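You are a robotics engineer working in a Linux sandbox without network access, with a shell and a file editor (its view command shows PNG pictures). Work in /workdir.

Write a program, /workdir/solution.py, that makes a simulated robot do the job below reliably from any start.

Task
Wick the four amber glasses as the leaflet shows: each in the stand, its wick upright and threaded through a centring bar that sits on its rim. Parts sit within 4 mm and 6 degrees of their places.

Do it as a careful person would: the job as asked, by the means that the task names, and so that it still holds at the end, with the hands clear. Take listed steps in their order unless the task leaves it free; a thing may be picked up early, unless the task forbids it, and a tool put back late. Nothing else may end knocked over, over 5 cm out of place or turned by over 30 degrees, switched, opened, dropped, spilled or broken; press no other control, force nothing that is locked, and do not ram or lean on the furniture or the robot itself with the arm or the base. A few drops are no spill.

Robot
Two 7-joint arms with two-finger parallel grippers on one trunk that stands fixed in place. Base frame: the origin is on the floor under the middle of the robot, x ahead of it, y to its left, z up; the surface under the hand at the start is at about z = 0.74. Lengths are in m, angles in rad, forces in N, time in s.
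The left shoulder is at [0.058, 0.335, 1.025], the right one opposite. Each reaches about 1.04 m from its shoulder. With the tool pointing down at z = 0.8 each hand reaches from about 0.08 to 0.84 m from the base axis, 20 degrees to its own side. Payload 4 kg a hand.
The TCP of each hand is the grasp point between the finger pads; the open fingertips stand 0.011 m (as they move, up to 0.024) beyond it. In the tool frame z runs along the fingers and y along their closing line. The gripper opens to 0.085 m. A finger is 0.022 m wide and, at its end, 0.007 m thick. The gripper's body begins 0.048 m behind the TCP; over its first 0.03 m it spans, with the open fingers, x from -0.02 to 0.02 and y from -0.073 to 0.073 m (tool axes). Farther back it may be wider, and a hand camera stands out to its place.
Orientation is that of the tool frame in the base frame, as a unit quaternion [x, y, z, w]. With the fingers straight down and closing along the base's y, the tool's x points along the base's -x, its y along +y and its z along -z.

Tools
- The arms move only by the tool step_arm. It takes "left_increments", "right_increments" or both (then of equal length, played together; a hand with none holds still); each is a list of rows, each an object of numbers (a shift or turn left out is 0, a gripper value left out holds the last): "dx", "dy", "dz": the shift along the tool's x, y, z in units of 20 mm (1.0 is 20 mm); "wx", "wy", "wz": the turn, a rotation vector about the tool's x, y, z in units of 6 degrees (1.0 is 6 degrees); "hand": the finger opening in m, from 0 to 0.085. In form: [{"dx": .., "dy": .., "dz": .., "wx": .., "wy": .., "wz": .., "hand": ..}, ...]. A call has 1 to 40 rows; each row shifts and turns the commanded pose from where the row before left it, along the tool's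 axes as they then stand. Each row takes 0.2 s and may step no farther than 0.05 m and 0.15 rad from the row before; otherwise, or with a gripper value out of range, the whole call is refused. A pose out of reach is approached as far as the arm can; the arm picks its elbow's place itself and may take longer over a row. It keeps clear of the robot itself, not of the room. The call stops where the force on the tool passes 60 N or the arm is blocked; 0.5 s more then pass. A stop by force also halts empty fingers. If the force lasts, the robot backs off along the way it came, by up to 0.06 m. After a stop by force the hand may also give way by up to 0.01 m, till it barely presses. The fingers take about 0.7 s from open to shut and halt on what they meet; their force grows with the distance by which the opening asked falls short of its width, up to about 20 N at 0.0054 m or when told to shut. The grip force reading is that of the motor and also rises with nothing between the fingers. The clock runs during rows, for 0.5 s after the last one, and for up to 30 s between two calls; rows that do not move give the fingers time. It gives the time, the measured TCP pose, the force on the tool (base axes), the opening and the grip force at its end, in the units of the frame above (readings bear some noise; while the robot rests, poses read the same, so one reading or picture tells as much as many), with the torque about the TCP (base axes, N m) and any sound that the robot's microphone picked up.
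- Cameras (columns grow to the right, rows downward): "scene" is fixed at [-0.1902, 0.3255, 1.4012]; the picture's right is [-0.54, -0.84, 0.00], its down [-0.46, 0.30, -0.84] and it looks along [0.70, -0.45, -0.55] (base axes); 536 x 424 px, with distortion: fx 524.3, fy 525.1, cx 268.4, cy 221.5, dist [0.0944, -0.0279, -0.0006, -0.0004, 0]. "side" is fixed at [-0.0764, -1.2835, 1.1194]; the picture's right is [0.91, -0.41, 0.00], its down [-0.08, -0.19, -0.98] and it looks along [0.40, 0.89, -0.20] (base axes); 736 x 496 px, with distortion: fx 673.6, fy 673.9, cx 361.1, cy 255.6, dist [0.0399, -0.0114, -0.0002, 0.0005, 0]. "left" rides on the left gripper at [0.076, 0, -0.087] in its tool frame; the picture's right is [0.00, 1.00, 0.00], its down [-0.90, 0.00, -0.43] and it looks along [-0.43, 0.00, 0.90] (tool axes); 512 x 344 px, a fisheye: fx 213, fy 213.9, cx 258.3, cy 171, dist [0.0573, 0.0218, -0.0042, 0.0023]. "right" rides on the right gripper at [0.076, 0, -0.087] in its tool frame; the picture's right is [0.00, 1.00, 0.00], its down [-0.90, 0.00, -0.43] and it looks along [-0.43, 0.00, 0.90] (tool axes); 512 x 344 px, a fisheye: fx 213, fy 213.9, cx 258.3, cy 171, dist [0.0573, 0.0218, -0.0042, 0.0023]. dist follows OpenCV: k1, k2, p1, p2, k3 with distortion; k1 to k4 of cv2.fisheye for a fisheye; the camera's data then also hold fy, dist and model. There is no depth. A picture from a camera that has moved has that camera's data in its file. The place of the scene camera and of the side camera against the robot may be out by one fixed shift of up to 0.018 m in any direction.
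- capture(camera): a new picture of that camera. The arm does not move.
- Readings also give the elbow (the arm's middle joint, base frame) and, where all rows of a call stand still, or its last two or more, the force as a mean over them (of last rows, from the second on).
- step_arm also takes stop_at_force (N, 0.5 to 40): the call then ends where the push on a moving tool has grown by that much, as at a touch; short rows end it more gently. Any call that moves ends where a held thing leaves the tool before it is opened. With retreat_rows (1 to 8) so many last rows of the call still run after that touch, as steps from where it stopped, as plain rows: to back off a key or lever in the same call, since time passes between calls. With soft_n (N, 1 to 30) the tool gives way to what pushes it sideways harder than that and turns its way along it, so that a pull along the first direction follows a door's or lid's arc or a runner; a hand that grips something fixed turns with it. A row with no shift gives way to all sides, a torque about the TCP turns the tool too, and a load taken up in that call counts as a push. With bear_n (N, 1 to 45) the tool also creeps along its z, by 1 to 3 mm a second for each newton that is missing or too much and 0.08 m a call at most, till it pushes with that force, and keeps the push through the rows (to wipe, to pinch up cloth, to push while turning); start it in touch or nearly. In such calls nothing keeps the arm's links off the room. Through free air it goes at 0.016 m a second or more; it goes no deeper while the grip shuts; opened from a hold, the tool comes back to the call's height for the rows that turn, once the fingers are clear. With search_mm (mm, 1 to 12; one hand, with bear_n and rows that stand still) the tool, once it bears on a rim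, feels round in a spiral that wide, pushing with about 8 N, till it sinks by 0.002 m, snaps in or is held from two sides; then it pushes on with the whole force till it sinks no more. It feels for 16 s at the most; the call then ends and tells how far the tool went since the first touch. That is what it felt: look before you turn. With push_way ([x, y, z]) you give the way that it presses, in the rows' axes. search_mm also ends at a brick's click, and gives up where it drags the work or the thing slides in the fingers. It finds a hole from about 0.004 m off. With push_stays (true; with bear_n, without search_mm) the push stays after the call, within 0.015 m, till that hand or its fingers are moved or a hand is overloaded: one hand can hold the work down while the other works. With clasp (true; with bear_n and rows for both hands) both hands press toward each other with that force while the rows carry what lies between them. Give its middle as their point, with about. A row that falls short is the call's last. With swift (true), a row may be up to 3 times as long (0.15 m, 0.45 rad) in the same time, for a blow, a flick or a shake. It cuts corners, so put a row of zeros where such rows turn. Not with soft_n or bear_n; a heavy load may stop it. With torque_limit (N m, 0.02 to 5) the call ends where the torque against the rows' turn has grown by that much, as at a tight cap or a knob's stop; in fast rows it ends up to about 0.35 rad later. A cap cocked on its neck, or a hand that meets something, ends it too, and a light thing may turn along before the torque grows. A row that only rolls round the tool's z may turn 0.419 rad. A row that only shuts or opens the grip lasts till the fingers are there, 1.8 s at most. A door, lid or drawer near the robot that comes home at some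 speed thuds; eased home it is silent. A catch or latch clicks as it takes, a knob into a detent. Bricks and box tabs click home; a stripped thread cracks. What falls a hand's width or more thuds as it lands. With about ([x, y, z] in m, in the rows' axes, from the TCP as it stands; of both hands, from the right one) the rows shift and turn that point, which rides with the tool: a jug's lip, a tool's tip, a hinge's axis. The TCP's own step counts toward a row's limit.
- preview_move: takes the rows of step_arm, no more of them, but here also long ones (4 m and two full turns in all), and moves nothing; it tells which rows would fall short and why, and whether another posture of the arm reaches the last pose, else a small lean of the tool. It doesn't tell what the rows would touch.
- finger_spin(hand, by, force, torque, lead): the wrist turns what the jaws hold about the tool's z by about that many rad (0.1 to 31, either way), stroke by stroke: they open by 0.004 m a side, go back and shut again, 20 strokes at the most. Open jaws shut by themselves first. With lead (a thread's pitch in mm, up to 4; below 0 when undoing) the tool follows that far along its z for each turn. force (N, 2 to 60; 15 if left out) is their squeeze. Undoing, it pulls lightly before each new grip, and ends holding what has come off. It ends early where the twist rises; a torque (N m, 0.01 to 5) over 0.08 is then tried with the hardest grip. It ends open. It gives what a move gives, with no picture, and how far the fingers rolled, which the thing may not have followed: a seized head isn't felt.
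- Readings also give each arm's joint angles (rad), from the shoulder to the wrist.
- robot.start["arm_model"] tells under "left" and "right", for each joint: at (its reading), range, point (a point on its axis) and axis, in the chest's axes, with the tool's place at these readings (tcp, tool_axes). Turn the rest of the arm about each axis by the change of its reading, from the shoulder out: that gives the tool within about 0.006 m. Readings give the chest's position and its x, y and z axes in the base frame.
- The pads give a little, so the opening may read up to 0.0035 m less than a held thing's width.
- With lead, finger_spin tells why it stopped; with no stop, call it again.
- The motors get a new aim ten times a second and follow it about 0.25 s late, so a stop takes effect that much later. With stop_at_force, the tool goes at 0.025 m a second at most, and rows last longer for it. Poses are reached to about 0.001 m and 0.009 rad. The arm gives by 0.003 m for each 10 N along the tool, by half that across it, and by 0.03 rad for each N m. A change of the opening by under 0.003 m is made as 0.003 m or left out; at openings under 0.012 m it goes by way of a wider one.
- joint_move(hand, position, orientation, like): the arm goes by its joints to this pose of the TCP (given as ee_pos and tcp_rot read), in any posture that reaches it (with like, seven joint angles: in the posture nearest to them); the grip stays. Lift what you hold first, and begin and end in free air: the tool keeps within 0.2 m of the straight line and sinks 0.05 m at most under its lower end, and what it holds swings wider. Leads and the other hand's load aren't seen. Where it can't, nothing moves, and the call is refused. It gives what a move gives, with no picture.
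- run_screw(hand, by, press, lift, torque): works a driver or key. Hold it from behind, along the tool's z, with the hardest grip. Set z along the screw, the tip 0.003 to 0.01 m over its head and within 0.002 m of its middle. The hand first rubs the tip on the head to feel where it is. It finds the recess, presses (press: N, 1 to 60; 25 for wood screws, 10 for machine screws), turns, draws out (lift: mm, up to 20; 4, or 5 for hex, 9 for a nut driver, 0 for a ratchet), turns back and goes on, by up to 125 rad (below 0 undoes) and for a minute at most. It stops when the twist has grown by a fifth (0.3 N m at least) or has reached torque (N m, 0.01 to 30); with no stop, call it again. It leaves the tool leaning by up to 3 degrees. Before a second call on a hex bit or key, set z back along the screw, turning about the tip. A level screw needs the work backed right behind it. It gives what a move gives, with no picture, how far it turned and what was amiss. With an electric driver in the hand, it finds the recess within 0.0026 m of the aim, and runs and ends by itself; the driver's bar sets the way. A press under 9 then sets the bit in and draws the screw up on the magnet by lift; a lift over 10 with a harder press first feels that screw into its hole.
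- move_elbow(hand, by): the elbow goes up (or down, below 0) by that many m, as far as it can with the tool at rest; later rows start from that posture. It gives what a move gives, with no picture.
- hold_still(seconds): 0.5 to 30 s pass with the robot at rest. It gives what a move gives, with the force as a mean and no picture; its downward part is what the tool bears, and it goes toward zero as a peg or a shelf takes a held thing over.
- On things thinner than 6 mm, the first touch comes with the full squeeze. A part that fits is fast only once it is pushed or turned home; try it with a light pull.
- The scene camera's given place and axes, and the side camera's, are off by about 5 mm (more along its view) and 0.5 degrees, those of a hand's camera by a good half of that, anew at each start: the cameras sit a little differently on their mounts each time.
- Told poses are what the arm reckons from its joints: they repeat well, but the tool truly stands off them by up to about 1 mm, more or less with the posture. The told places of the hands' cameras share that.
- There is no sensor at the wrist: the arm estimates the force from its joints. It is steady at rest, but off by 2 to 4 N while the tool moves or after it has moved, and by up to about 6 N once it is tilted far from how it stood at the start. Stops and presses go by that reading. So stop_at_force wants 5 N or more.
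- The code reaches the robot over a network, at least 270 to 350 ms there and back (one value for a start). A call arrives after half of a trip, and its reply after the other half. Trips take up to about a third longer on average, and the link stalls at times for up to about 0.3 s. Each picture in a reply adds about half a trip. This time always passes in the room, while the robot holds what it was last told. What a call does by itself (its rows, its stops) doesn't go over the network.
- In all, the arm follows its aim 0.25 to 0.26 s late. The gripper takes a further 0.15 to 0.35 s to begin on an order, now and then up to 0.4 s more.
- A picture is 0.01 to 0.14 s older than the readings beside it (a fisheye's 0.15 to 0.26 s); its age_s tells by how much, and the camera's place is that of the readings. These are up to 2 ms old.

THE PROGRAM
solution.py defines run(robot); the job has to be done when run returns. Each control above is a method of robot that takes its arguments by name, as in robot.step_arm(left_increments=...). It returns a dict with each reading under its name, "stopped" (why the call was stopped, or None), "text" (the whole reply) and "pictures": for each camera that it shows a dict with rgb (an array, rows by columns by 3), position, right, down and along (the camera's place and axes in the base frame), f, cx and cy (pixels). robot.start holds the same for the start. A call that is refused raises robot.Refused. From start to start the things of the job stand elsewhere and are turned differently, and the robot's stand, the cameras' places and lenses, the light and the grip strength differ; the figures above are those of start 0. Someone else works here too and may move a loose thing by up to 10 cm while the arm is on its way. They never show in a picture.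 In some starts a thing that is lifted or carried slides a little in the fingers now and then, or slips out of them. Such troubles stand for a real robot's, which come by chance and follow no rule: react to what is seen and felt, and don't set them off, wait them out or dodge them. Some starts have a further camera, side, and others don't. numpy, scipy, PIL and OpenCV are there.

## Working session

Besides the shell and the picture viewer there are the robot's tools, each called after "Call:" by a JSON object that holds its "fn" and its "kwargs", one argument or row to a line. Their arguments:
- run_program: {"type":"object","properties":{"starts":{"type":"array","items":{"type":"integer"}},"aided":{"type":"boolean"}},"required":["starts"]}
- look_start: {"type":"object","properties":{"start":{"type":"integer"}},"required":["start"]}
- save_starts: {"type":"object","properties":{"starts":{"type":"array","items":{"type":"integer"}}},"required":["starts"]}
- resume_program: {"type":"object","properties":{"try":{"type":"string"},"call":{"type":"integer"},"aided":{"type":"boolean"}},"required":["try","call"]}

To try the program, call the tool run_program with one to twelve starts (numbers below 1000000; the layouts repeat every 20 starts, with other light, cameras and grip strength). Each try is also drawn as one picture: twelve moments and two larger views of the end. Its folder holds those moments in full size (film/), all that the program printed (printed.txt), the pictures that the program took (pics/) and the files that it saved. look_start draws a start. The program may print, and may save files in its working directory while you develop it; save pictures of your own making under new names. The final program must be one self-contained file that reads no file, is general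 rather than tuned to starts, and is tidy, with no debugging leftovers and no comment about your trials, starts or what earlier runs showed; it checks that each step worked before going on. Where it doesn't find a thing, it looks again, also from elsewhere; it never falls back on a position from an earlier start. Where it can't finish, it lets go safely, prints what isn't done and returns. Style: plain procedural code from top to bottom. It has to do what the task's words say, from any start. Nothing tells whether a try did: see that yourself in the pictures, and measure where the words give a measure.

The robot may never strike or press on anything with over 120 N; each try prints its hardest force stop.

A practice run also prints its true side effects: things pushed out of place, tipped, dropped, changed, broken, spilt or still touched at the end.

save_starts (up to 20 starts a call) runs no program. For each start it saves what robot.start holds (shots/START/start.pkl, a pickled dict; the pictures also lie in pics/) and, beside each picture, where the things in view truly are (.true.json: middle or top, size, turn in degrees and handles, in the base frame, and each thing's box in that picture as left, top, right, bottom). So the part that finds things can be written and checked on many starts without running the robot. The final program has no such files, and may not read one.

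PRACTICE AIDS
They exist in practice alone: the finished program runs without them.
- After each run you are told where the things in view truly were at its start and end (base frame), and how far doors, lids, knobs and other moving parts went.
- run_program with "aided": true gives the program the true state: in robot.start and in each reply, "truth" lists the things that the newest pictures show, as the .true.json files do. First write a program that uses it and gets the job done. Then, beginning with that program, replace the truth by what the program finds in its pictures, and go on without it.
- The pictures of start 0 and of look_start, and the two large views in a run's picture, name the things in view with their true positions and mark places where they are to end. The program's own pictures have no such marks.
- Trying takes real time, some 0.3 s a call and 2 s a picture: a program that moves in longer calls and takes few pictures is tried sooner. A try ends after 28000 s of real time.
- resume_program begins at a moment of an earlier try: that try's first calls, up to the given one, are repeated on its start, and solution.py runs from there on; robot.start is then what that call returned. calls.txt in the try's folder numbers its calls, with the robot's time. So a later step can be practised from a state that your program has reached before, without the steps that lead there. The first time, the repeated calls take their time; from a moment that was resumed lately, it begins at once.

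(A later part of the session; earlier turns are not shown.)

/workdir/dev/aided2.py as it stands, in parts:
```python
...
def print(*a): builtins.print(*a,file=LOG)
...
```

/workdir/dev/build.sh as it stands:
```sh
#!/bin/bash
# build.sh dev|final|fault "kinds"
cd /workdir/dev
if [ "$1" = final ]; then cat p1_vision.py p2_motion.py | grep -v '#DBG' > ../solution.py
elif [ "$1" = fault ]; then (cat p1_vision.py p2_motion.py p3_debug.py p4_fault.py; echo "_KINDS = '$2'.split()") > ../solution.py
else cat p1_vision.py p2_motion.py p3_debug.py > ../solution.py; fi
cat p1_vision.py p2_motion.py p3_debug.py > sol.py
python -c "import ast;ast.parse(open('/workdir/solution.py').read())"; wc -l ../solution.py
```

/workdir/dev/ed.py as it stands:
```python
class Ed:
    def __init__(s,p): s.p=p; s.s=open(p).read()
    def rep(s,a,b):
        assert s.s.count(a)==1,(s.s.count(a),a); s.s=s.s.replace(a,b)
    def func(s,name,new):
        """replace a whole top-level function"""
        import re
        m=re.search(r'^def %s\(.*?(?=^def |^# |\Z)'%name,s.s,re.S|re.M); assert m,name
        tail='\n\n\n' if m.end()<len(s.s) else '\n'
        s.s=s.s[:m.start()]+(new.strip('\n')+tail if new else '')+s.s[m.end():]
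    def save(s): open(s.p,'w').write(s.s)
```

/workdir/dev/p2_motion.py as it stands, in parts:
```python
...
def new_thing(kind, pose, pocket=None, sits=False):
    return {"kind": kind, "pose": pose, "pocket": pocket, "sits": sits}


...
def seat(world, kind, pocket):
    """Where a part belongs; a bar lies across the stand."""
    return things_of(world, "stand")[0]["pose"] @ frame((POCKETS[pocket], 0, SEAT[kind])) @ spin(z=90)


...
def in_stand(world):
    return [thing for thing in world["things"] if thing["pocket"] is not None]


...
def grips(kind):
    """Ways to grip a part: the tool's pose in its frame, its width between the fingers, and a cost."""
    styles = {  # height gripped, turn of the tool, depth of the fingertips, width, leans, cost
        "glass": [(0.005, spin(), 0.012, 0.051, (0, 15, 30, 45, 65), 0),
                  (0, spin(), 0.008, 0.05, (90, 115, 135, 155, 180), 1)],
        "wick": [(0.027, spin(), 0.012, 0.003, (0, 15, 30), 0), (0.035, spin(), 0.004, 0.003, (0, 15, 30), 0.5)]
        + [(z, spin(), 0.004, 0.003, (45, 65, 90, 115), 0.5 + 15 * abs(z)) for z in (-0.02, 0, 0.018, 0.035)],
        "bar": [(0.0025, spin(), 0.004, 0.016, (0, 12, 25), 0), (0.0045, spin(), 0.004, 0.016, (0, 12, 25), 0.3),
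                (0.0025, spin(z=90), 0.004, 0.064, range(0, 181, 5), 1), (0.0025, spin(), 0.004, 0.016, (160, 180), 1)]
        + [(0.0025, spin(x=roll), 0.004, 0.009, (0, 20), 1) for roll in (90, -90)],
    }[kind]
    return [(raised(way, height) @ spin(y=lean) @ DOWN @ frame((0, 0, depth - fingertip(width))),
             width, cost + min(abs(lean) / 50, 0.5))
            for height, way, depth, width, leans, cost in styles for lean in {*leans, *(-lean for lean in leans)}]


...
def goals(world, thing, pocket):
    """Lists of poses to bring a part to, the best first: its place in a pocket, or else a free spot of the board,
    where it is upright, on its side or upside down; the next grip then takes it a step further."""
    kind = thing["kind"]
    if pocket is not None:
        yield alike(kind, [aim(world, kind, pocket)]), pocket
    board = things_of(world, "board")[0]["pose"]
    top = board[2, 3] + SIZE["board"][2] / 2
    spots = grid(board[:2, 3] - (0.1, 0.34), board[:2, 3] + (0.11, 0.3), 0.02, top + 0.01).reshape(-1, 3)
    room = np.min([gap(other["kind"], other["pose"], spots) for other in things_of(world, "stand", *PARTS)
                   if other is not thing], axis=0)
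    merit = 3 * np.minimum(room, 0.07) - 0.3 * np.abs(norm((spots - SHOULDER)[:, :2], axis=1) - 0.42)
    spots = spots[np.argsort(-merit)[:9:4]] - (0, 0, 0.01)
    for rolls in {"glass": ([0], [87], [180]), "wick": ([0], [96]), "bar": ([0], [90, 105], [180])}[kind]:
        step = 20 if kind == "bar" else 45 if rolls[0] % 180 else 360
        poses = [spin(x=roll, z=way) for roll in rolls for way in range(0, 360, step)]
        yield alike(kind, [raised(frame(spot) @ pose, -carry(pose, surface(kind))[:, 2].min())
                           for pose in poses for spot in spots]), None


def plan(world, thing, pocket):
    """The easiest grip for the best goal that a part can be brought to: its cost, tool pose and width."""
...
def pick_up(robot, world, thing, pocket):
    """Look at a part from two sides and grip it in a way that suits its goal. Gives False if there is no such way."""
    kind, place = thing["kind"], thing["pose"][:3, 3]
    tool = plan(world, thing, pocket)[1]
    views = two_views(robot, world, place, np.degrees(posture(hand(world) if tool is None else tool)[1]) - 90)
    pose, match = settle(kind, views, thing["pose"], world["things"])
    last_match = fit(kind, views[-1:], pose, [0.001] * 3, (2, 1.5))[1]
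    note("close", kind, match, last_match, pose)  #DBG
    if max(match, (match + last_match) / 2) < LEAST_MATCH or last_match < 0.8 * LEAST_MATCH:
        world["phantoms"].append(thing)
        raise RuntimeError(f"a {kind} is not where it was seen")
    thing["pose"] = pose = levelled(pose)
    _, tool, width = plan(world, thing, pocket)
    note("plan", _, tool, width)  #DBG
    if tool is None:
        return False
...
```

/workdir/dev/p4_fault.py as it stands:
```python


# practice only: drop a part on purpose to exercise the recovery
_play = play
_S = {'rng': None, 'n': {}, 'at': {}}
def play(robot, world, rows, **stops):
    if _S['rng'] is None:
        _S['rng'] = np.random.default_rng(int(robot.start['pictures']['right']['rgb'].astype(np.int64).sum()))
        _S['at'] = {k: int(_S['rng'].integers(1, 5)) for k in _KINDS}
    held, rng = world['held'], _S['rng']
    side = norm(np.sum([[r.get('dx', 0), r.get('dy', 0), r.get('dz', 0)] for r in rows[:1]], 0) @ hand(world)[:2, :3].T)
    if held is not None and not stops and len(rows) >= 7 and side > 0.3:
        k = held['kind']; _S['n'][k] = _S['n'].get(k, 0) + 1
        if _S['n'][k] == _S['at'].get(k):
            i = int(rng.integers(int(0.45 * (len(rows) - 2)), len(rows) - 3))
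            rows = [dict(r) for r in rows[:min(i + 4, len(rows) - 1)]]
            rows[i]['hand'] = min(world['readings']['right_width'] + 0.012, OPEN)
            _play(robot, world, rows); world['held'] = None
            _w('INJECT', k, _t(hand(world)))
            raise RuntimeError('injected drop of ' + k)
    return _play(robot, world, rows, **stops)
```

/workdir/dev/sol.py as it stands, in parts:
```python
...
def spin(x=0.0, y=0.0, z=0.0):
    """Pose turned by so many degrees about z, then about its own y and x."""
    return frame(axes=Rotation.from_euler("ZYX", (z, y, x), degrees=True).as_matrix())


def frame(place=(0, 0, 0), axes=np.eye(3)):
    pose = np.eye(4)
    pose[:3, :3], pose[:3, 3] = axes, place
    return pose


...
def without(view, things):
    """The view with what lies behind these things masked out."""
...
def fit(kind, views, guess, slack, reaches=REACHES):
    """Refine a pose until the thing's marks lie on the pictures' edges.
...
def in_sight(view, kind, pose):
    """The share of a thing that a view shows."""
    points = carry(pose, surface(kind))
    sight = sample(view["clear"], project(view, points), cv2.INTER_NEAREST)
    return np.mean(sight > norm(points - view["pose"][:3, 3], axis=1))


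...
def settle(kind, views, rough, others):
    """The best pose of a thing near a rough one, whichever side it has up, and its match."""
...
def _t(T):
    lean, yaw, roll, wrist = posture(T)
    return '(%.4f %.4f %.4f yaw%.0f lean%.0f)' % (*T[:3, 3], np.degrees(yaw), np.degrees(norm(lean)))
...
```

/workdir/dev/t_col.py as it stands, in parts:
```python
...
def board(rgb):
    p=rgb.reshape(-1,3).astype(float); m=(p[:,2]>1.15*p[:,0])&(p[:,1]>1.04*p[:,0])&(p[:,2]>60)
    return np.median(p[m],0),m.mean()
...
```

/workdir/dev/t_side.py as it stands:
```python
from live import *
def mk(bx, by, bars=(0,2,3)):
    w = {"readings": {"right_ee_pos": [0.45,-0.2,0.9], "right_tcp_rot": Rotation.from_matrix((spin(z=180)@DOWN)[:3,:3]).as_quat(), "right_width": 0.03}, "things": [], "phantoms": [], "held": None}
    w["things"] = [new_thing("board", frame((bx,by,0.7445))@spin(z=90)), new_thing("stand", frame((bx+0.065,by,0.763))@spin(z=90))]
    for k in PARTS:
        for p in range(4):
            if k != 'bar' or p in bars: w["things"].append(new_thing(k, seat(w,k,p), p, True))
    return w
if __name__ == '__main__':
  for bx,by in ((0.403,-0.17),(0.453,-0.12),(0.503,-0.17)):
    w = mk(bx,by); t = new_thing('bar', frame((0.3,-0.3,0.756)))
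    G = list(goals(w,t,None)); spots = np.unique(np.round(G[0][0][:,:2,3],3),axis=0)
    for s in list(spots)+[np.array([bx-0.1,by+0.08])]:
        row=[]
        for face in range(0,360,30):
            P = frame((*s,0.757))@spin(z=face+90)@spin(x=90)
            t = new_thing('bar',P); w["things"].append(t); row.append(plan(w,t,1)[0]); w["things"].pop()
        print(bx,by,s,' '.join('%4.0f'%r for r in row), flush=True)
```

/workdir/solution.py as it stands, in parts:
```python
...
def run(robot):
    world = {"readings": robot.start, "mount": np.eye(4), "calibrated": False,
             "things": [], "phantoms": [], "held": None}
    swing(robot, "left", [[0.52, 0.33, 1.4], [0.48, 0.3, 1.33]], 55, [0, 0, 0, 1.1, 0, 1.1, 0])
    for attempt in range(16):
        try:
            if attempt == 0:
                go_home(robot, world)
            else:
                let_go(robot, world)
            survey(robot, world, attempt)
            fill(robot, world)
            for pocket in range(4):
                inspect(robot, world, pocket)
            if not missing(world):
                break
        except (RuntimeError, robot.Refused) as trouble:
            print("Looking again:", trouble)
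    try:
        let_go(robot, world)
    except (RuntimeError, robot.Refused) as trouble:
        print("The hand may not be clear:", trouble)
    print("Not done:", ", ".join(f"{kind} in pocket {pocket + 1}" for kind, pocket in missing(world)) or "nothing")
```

```bash
cd /workdir/dev; export OMP_NUM_THREADS=1 OPENBLAS_NUM_THREADS=1; python - <<'E'
from ed import Ed
e = Ed('p2_motion.py')
e.rep('''    for rolls in {"glass": ([0], [87], [180]), "wick": ([0], [96]), "bar": ([0], [90, 105], [180])}[kind]:
        step = 20 if kind == "bar" else 45 if rolls[0] % 180 else 360
        poses = [spin(x=roll, z=way) for roll in rolls for way in range(0, 360, step)]
''', '''    side = {"glass": [87], "wick": [96], "bar": [90, 105]}[kind]
    lies = [([0], 20 if kind == "bar" else 360), (side, 360), (side, 20 if kind == "bar" else 45), ([180], 360)]
    for rolls, step in lies[:3 if kind == "wick" else 4]:
        poses = [spin(x=roll, z=way) for roll in rolls for way in range(0, 360, step)]
''')
e.rep('''    """Lists of poses to bring a part to, the best first: its place in a pocket, or else a free spot of the board,
    where it is upright, on its side or upside down; the next grip then takes it a step further."""
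''', '''    """Lists of poses to bring a part to, the best first: its place in a pocket, or else a free spot of the board.

    There it is upright, or on its side with its top to the right, where the hand has room to lean, or on its side
    in any way, or upside down; the next grip then takes it a step further.
    """
''')
e.rep('''        + [(0.0025, spin(x=roll), 0.004, 0.009, (0, 20), 1) for roll in (90, -90)],
''', '''        + [(0.0025, spin(x=roll), 0.004, 0.009, (0, 20), 1) for roll in (90, -90)]
        + [(0.0025, frame((x, 0, 0)), 0.004, 0.016, (0, 25, 45, 60, 120, 135, 155, 180), 4) for x in (0.022, 0.03)],
''')
e.rep('''    styles = {  # height gripped, turn of the tool, depth''', '''    styles = {  # height gripped, turn or shift of the tool, depth''')
e.rep('''    pose, match = settle(kind, views, thing["pose"], world["things"])
    last_match = fit(kind, views[-1:], pose, [0.001] * 3, (2, 1.5))[1]
''', '''    screens = [other for other in in_stand(world) if other["pocket"] != thing["pocket"]]
    views = [without(view, screens) for view in views]
    pose, match = settle(kind, views, thing["pose"], world["things"])
    hidden = in_sight(views[-1], kind, pose) < 0.5
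    last_match = match if hidden else fit(kind, views[-1:], pose, [0.001] * 3, (2, 1.5))[1]
''')
e.save()
E
./build.sh dev; cat > t_inglass.py <<'E'
from t_side import *
w = mk(0.453,-0.17,()); 
for h in range(-158,202,45):
  row=[]
  for roll in (0,180):
    for pitch in (56,62):
      c = seat(w,'glass',3)[:3,3]; d = spin(z=h)[:3,0]
      P = frame(np.r_[(c - 0.005*d)[:2],0.7985])@spin(z=h,y=pitch,x=roll)
      wick=[t for t in w['things'] if t['kind']=='wick' and t['pocket']==3][0]; wick['pose']=frame(0.007*spin(z=h)[:3,1])@seat(w,'wick',3)
      t = new_thing('bar',P,3); w["things"].append(t); t0=time.time(); r=plan(w,t,None); w["things"].pop()
      row.append('%5.1f %s %.1fs'%(r[0], sol._t(r[1]) if r[1] is not None else None, time.time()-t0))
  print(h,' | '.join(row), flush=True)
E
python t_inglass.py; grep -n "INJECT bar" -A3 ../runs/027_start241/dev_log.txt ../runs/027_start242/dev_log.txt | cut -c1-120; grep -n "TROUBLE a bar is not in sight" -B4 -m1 ../runs/027_start242/dev_log.txt | cut -c1-100;  grep -n "TROUBLE a bar is not in sight" -A2 -m1 ../runs/027_start242/dev_log.txt | cut -c1-100
```

```text
1276 ../solution.py
-158  11.1 (0.5375 -0.0451 0.8442 yaw22 lean4) 0.5s |   7.0 (0.5330 -0.0469 0.8456 yaw22 lean2) 0.4s |   inf None 0.4s |  55.5 (0.5325 -0.0472 0.8424 yaw-158 lean17) 0.4s
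-113   inf None 0.3s |   inf None 0.3s |   inf None 0.3s |  55.6 (0.5241 -0.0386 0.8424 yaw-113 lean17) 0.3s
-68  11.0 (0.5101 -0.0335 0.8442 yaw-248 lean4) 0.4s |   6.8 (0.5119 -0.0380 0.8456 yaw-248 lean2) 0.4s |  23.6 (0.5025 -0.0147 0.8305 yaw-68 lean64) 0.5s |  55.6 (0.5122 -0.0385 0.8424 yaw-68 lean17) 0.4s
-23  10.8 (0.4986 -0.0448 0.8442 yaw-203 lean4) 0.4s |   6.6 (0.5031 -0.0467 0.8456 yaw-203 lean2) 0.3s |  23.4 (0.4800 -0.0369 0.8305 yaw-23 lean64) 0.4s |  55.6 (0.5036 -0.0469 0.8424 yaw-23 lean17) 0.3s
22  10.8 (0.4985 -0.0609 0.8442 yaw-158 lean4) 0.2s |   6.6 (0.5030 -0.0591 0.8456 yaw-158 lean2) 0.2s |   inf None 0.2s |  56.0 (0.5035 -0.0588 0.8424 yaw22 lean17) 0.2s
67  10.9 (0.5098 -0.0724 0.8442 yaw-113 lean4) 0.2s |   6.7 (0.5117 -0.0679 0.8456 yaw-113 lean2) 0.2s |   inf None 0.3s |   inf None 0.2s
112  10.8 (0.5259 -0.0725 0.8442 yaw-68 lean4) 0.4s |   6.7 (0.5241 -0.0680 0.8456 yaw-68 lean2) 0.4s |   inf None 0.4s |  55.9 (0.5238 -0.0675 0.8424 yaw-248 lean17) 0.4s
157  10.9 (0.5374 -0.0612 0.8442 yaw-23 lean4) 0.5s |   6.7 (0.5329 -0.0593 0.8456 yaw-23 lean2) 0.4s |   inf None 0.4s |  55.5 (0.5324 -0.0591 0.8424 yaw-203 lean17) 0.3s
../runs/027_start241/dev_log.txt:766:INJECT bar (0.5176 -0.0526 0.9123 yaw-180 lean0)
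../runs/027_start241/dev_log.txt-767-TROUBLE injected drop of bar
../runs/027_start241/dev_log.txt-768-   m293 3 (0.5177 -0.0526 0.9124 yaw-180 lean0) err  w 0.0396 F [1.1, 0.9, -0.7] q 
../runs/027_start241/dev_log.txt-769-   m294 3 (0.5173 -0.0534 0.9706 yaw-180 lean0) err  w 0.0396 F [0.1, 0.5, -3.2] q 
--
../runs/027_start242/dev_log.txt:886:INJECT bar (0.5161 -0.1430 0.9138 yaw-8 lean0)
../runs/027_start242/dev_log.txt-887-TROUBLE injected drop of bar
../runs/027_start242/dev_log.txt-888-   m316 3 (0.5160 -0.1432 0.9138 yaw-8 lean0) err  w 0.0384 F [0.8, 0.1, -0.1] q [-
../runs/027_start242/dev_log.txt-889-   m317 3 (0.5155 -0.1436 0.9706 yaw-8 lean0) err  w 0.0384 F [-0.1, 0.7, -1.6] q [
1317-  INSPECT bar 1 0.64 (0.5187 -0.2104 0.8225 t1 h-179) off [0.2 0.6 0.6] t1.0 h0.7 ok
1318-      settle wick 0.79/0.69/t0
1319-  INSPECT wick 1 0.69 (0.5196 -0.2100 0.8136 t0 h-180) off [-0.7  0.3 -0. ] t0.1 h-0.0 ok
1320-      stand 0.64 (0.5183 -0.1699 0.7629 t0 h90)
1321:TROUBLE a bar is not in sight
1321:TROUBLE a bar is not in sight
1322-   m472 3 (0.5182 -0.2094 0.9014 yaw-90 lean0) err  w 0.0851 F [-0.1, 1.0, -1.7] q [-0.4  0.8 -
1323-   m473 3 (0.5181 -0.2093 0.9703 yaw-90 lean0) err  w 0.0851 F [0.7, 1.5, -1.4] q [-0.4  0.7 -1
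```

```bash
cd /workdir/dev; ./build.sh dev; sed -i 's/for attempt in range(16):/for attempt in range(1, 6):/' ../solution.py
```

```text
1276 ../solution.py
```

Call:
{"fn": "resume_program", "kwargs": {
  "try": "027_start241",
  "call": 294,
  "aided": true
}}

```text
start 241: the program ran to its end; ended at 1124 s after 180 calls; force stops 0; side effects: none; picture: runs/028_start241/film.png
truly, at the start (base frame, m): amber glass middle [0.368, 0.133, 0.777], turned -4.0 degrees; long wick middle [0.553, -0.385, 0.792], turned -90.0 degrees; centring bar middle [0.423, -0.26, 0.756], turned -119.0 degrees; amber glass middle [0.405, 0.214, 0.777], turned -13.0 degrees; long wick middle [0.553, -0.46, 0.792], turned -90.0 degrees; centring bar middle [0.33, -0.449, 0.756], turned -55.0 degrees; amber glass middle [0.411, -0.016, 0.777], turned 14.0 degrees; long wick middle [0.483, -0.385, 0.792], turned -90.0 degrees; centring bar middle [0.32, -0.139, 0.756], turned -78.0 degrees; amber glass middle [0.57, 0.222, 0.777], turned -35.0 degrees; long wick middle [0.483, -0.46, 0.792], turned -90.0 degrees; centring bar middle [0.482, -0.515, 0.756], turned 83.0 degrees; pouring stand middle [0.518, -0.17, 0.763], turned -90.0 degrees; blue work board middle [0.453, -0.17, 0.744], turned -90.0 degrees; candle batch leaflet middle [0.756, -0.2, 0.873], turned -89.0 degrees
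truly, at the end (base frame, m): amber glass middle [0.518, -0.209, 0.793], turned -4.0 degrees; long wick middle [0.517, -0.053, 0.814], turned -101.0 degrees; centring bar middle [0.517, -0.052, 0.822], turned -179.0 degrees; amber glass middle [0.517, -0.131, 0.793], turned 128.0 degrees; long wick middle [0.518, -0.209, 0.814], turned -90.0 degrees; centring bar middle [0.518, -0.287, 0.822], turned -180.0 degrees; amber glass middle [0.519, -0.287, 0.793], turned 14.0 degrees; long wick middle [0.518, -0.131, 0.814], turned -90.0 degrees; centring bar middle [0.518, -0.132, 0.822], turned 0.0 degrees; amber glass middle [0.517, -0.054, 0.793], turned -5.0 degrees; long wick middle [0.518, -0.286, 0.814], turned -91.0 degrees; centring bar middle [0.519, -0.209, 0.822], turned 0.0 degrees; pouring stand middle [0.518, -0.17, 0.763], turned -90.0 degrees; blue work board middle [0.453, -0.17, 0.744], turned -90.0 degrees; candle batch leaflet middle [0.756, -0.2, 0.873], turned -89.0 degrees
Not done: nothing
VERDICT GOOD glass 1.0/0 0.3/0 1.0/0 1.4/0 | wick 1.0/0 0.0/0 0.0/1 1.0/1 | bar 0.2/0 1.0/0 1.0/0 1.4/1
```

Call:
{"fn": "resume_program", "kwargs": {
  "try": "027_start242",
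  "call": 473,
  "aided": true
}}

```text
start 242: the program ran to its end; ended at 1356 s after 91 calls; force stops 0; side effects: none; picture: runs/029_start242/film.png
truly, at the start (base frame, m): amber glass middle [0.577, 0.1, 0.777], turned 96.0 degrees; long wick middle [0.553, -0.385, 0.792], turned -90.0 degrees; centring bar middle [0.36, -0.111, 0.756], turned 167.0 degrees; amber glass middle [0.45, 0.229, 0.777], turned -169.0 degrees; long wick middle [0.553, -0.46, 0.792], turned -90.0 degrees; centring bar middle [0.619, -0.504, 0.752], turned -55.0 degrees; amber glass middle [0.421, -0.011, 0.777], turned 93.0 degrees; long wick middle [0.483, -0.385, 0.792], turned -90.0 degrees; centring bar middle [0.342, -0.5, 0.756], turned 98.0 degrees; amber glass middle [0.384, 0.069, 0.777], turned 5.0 degrees; long wick middle [0.483, -0.46, 0.792], turned -90.0 degrees; centring bar middle [0.423, -0.489, 0.756], turned -92.0 degrees; pouring stand middle [0.518, -0.17, 0.763], turned -90.0 degrees; blue work board middle [0.453, -0.17, 0.744], turned -90.0 degrees; candle batch leaflet middle [0.776, -0.149, 0.873], turned -95.0 degrees
truly, at the end (base frame, m): amber glass middle [0.518, -0.131, 0.793], turned 128.0 degrees; long wick middle [0.517, -0.053, 0.814], turned -90.0 degrees; centring bar middle [0.517, -0.053, 0.822], turned -180.0 degrees; amber glass middle [0.517, -0.053, 0.793], turned 131.0 degrees; long wick middle [0.519, -0.288, 0.814], turned -101.0 degrees; centring bar middle [0.519, -0.21, 0.822], turned 0.0 degrees; amber glass middle [0.519, -0.288, 0.793], turned 93.0 degrees; long wick middle [0.517, -0.131, 0.814], turned -90.0 degrees; centring bar middle [0.518, -0.131, 0.822], turned 0.0 degrees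; amber glass middle [0.519, -0.21, 0.793], turned -25.0 degrees; long wick middle [0.519, -0.21, 0.814], turned -90.0 degrees; centring bar middle [0.52, -0.288, 0.822], turned 180.0 degrees; pouring stand middle [0.518, -0.17, 0.763], turned -90.0 degrees; blue work board middle [0.453, -0.17, 0.744], turned -90.0 degrees; candle batch leaflet middle [0.776, -0.149, 0.873], turned -95.0 degrees
Not done: nothing
VERDICT GOOD glass 1.4/0 1.4/0 0.3/0 1.0/0 | wick 1.4/0 1.4/0 1.0/0 1.0/0 | bar 2.2/0 1.4/0 0.2/0 1.0/0
```

```bash
cd /workdir; for r in runs/028_* runs/029_*; do echo == $r; grep "FILL\|CLOSE\|PLAN\|TROUBLE\|DOWN" $r/dev_log.txt | cut -c1-110 | head -24; done
```

```text
== runs/028_start241
FILL wick 3 bar (0.5231 -0.0539 0.8002 t57 h-160) cpu 12
  CLOSE bar 0.51 0.52 (0.5226 -0.0538 0.7982 t56 h-158)
  PLAN 17.81 (0.5372 -0.0476 0.8439 yaw21 lean4) 0.016
  DOWN [2.3 0.3 0.1] (0.4561 -0.4085 0.7577 t0 h-140)
FILL wick 3 wick (0.5144 -0.0468 0.8132 t0 h-180) cpu 19
  CLOSE wick 0.60 0.59 (0.5146 -0.0465 0.8132 t0 h-180)
  PLAN 0.00 (0.5146 -0.0465 0.8521 yaw0 lean0) 0.003
  DOWN [-0.2  0.4 -5. ] (0.5175 -0.0525 0.8085 t0 h0)
FILL bar 3 bar (0.4234 -0.2589 0.7565 t0 h61) cpu 24
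  CLOSE bar 0.78 0.77 (0.4232 -0.2597 0.7557 t1 h61)
  PLAN 1.10 (0.4232 -0.2597 0.7777 yaw-119 lean0) 0.016
  DOWN [-0.3  0.5  2.3] (0.5173 -0.0524 0.8240 t0 h-180)
FILL bar 2 bar (0.4561 -0.4085 0.7577 t0 h-140) cpu 29
  CLOSE bar 0.76 0.80 (0.4556 -0.4096 0.7550 t2 h-140)
  PLAN 0.89 (0.4556 -0.4096 0.7789 yaw-140 lean0) 0.016
  DOWN [0.  0.2 2.4] (0.5172 -0.1302 0.8241 t0 h0)
FILL bar 1 bar (0.4824 -0.5138 0.7565 t3 h83) cpu 34
  CLOSE bar 0.76 0.77 (0.4822 -0.5145 0.7559 t1 h82)
  PLAN 0.76 (0.4822 -0.5145 0.7778 yaw-98 lean0) 0.016
  DOWN [ 0.9 -0.4  2.4] (0.5190 -0.2087 0.8242 t1 h180)
FILL bar 0 bar (0.3297 -0.4486 0.7551 t1 h124) cpu 38
  CLOSE bar 0.76 0.80 (0.3300 -0.4486 0.7561 t1 h125)
  PLAN 0.86 (0.3300 -0.4486 0.7780 yaw-235 lean0) 0.016
  DOWN [0.  1.1 2. ] (0.5182 -0.2853 0.8237 t0 h0)
== runs/029_start242
FILL bar 0 bar (0.5145 -0.1628 0.7853 t90 h-6) cpu 8
  CLOSE bar 0.74 0.74 (0.5147 -0.1630 0.7848 t90 h-5)
  PLAN 22.10 (0.5148 -0.1617 0.7987 yaw-95 lean5) 0.064
  DOWN [ 0.2 -2.1 -0.1] (0.4542 -0.4523 0.7569 t90 h0)
FILL bar 0 bar (0.4542 -0.4523 0.7569 t90 h0) cpu 11
  CLOSE bar 0.69 0.61 (0.4542 -0.4536 0.7576 t91 h-0)
  PLAN 3.32 (0.4541 -0.4631 0.7706 yaw-90 lean30) 0.064
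  DOWN [0.3 0.5 0.5] (0.5196 -0.2878 0.8224 t0 h0)
```

```bash
cd /workdir/dev; cp p1_vision.py p1_v27.py; cp p2_motion.py p2_v27.py; ./build.sh fault "glass wick bar"
```

```text
1298 ../solution.py
```

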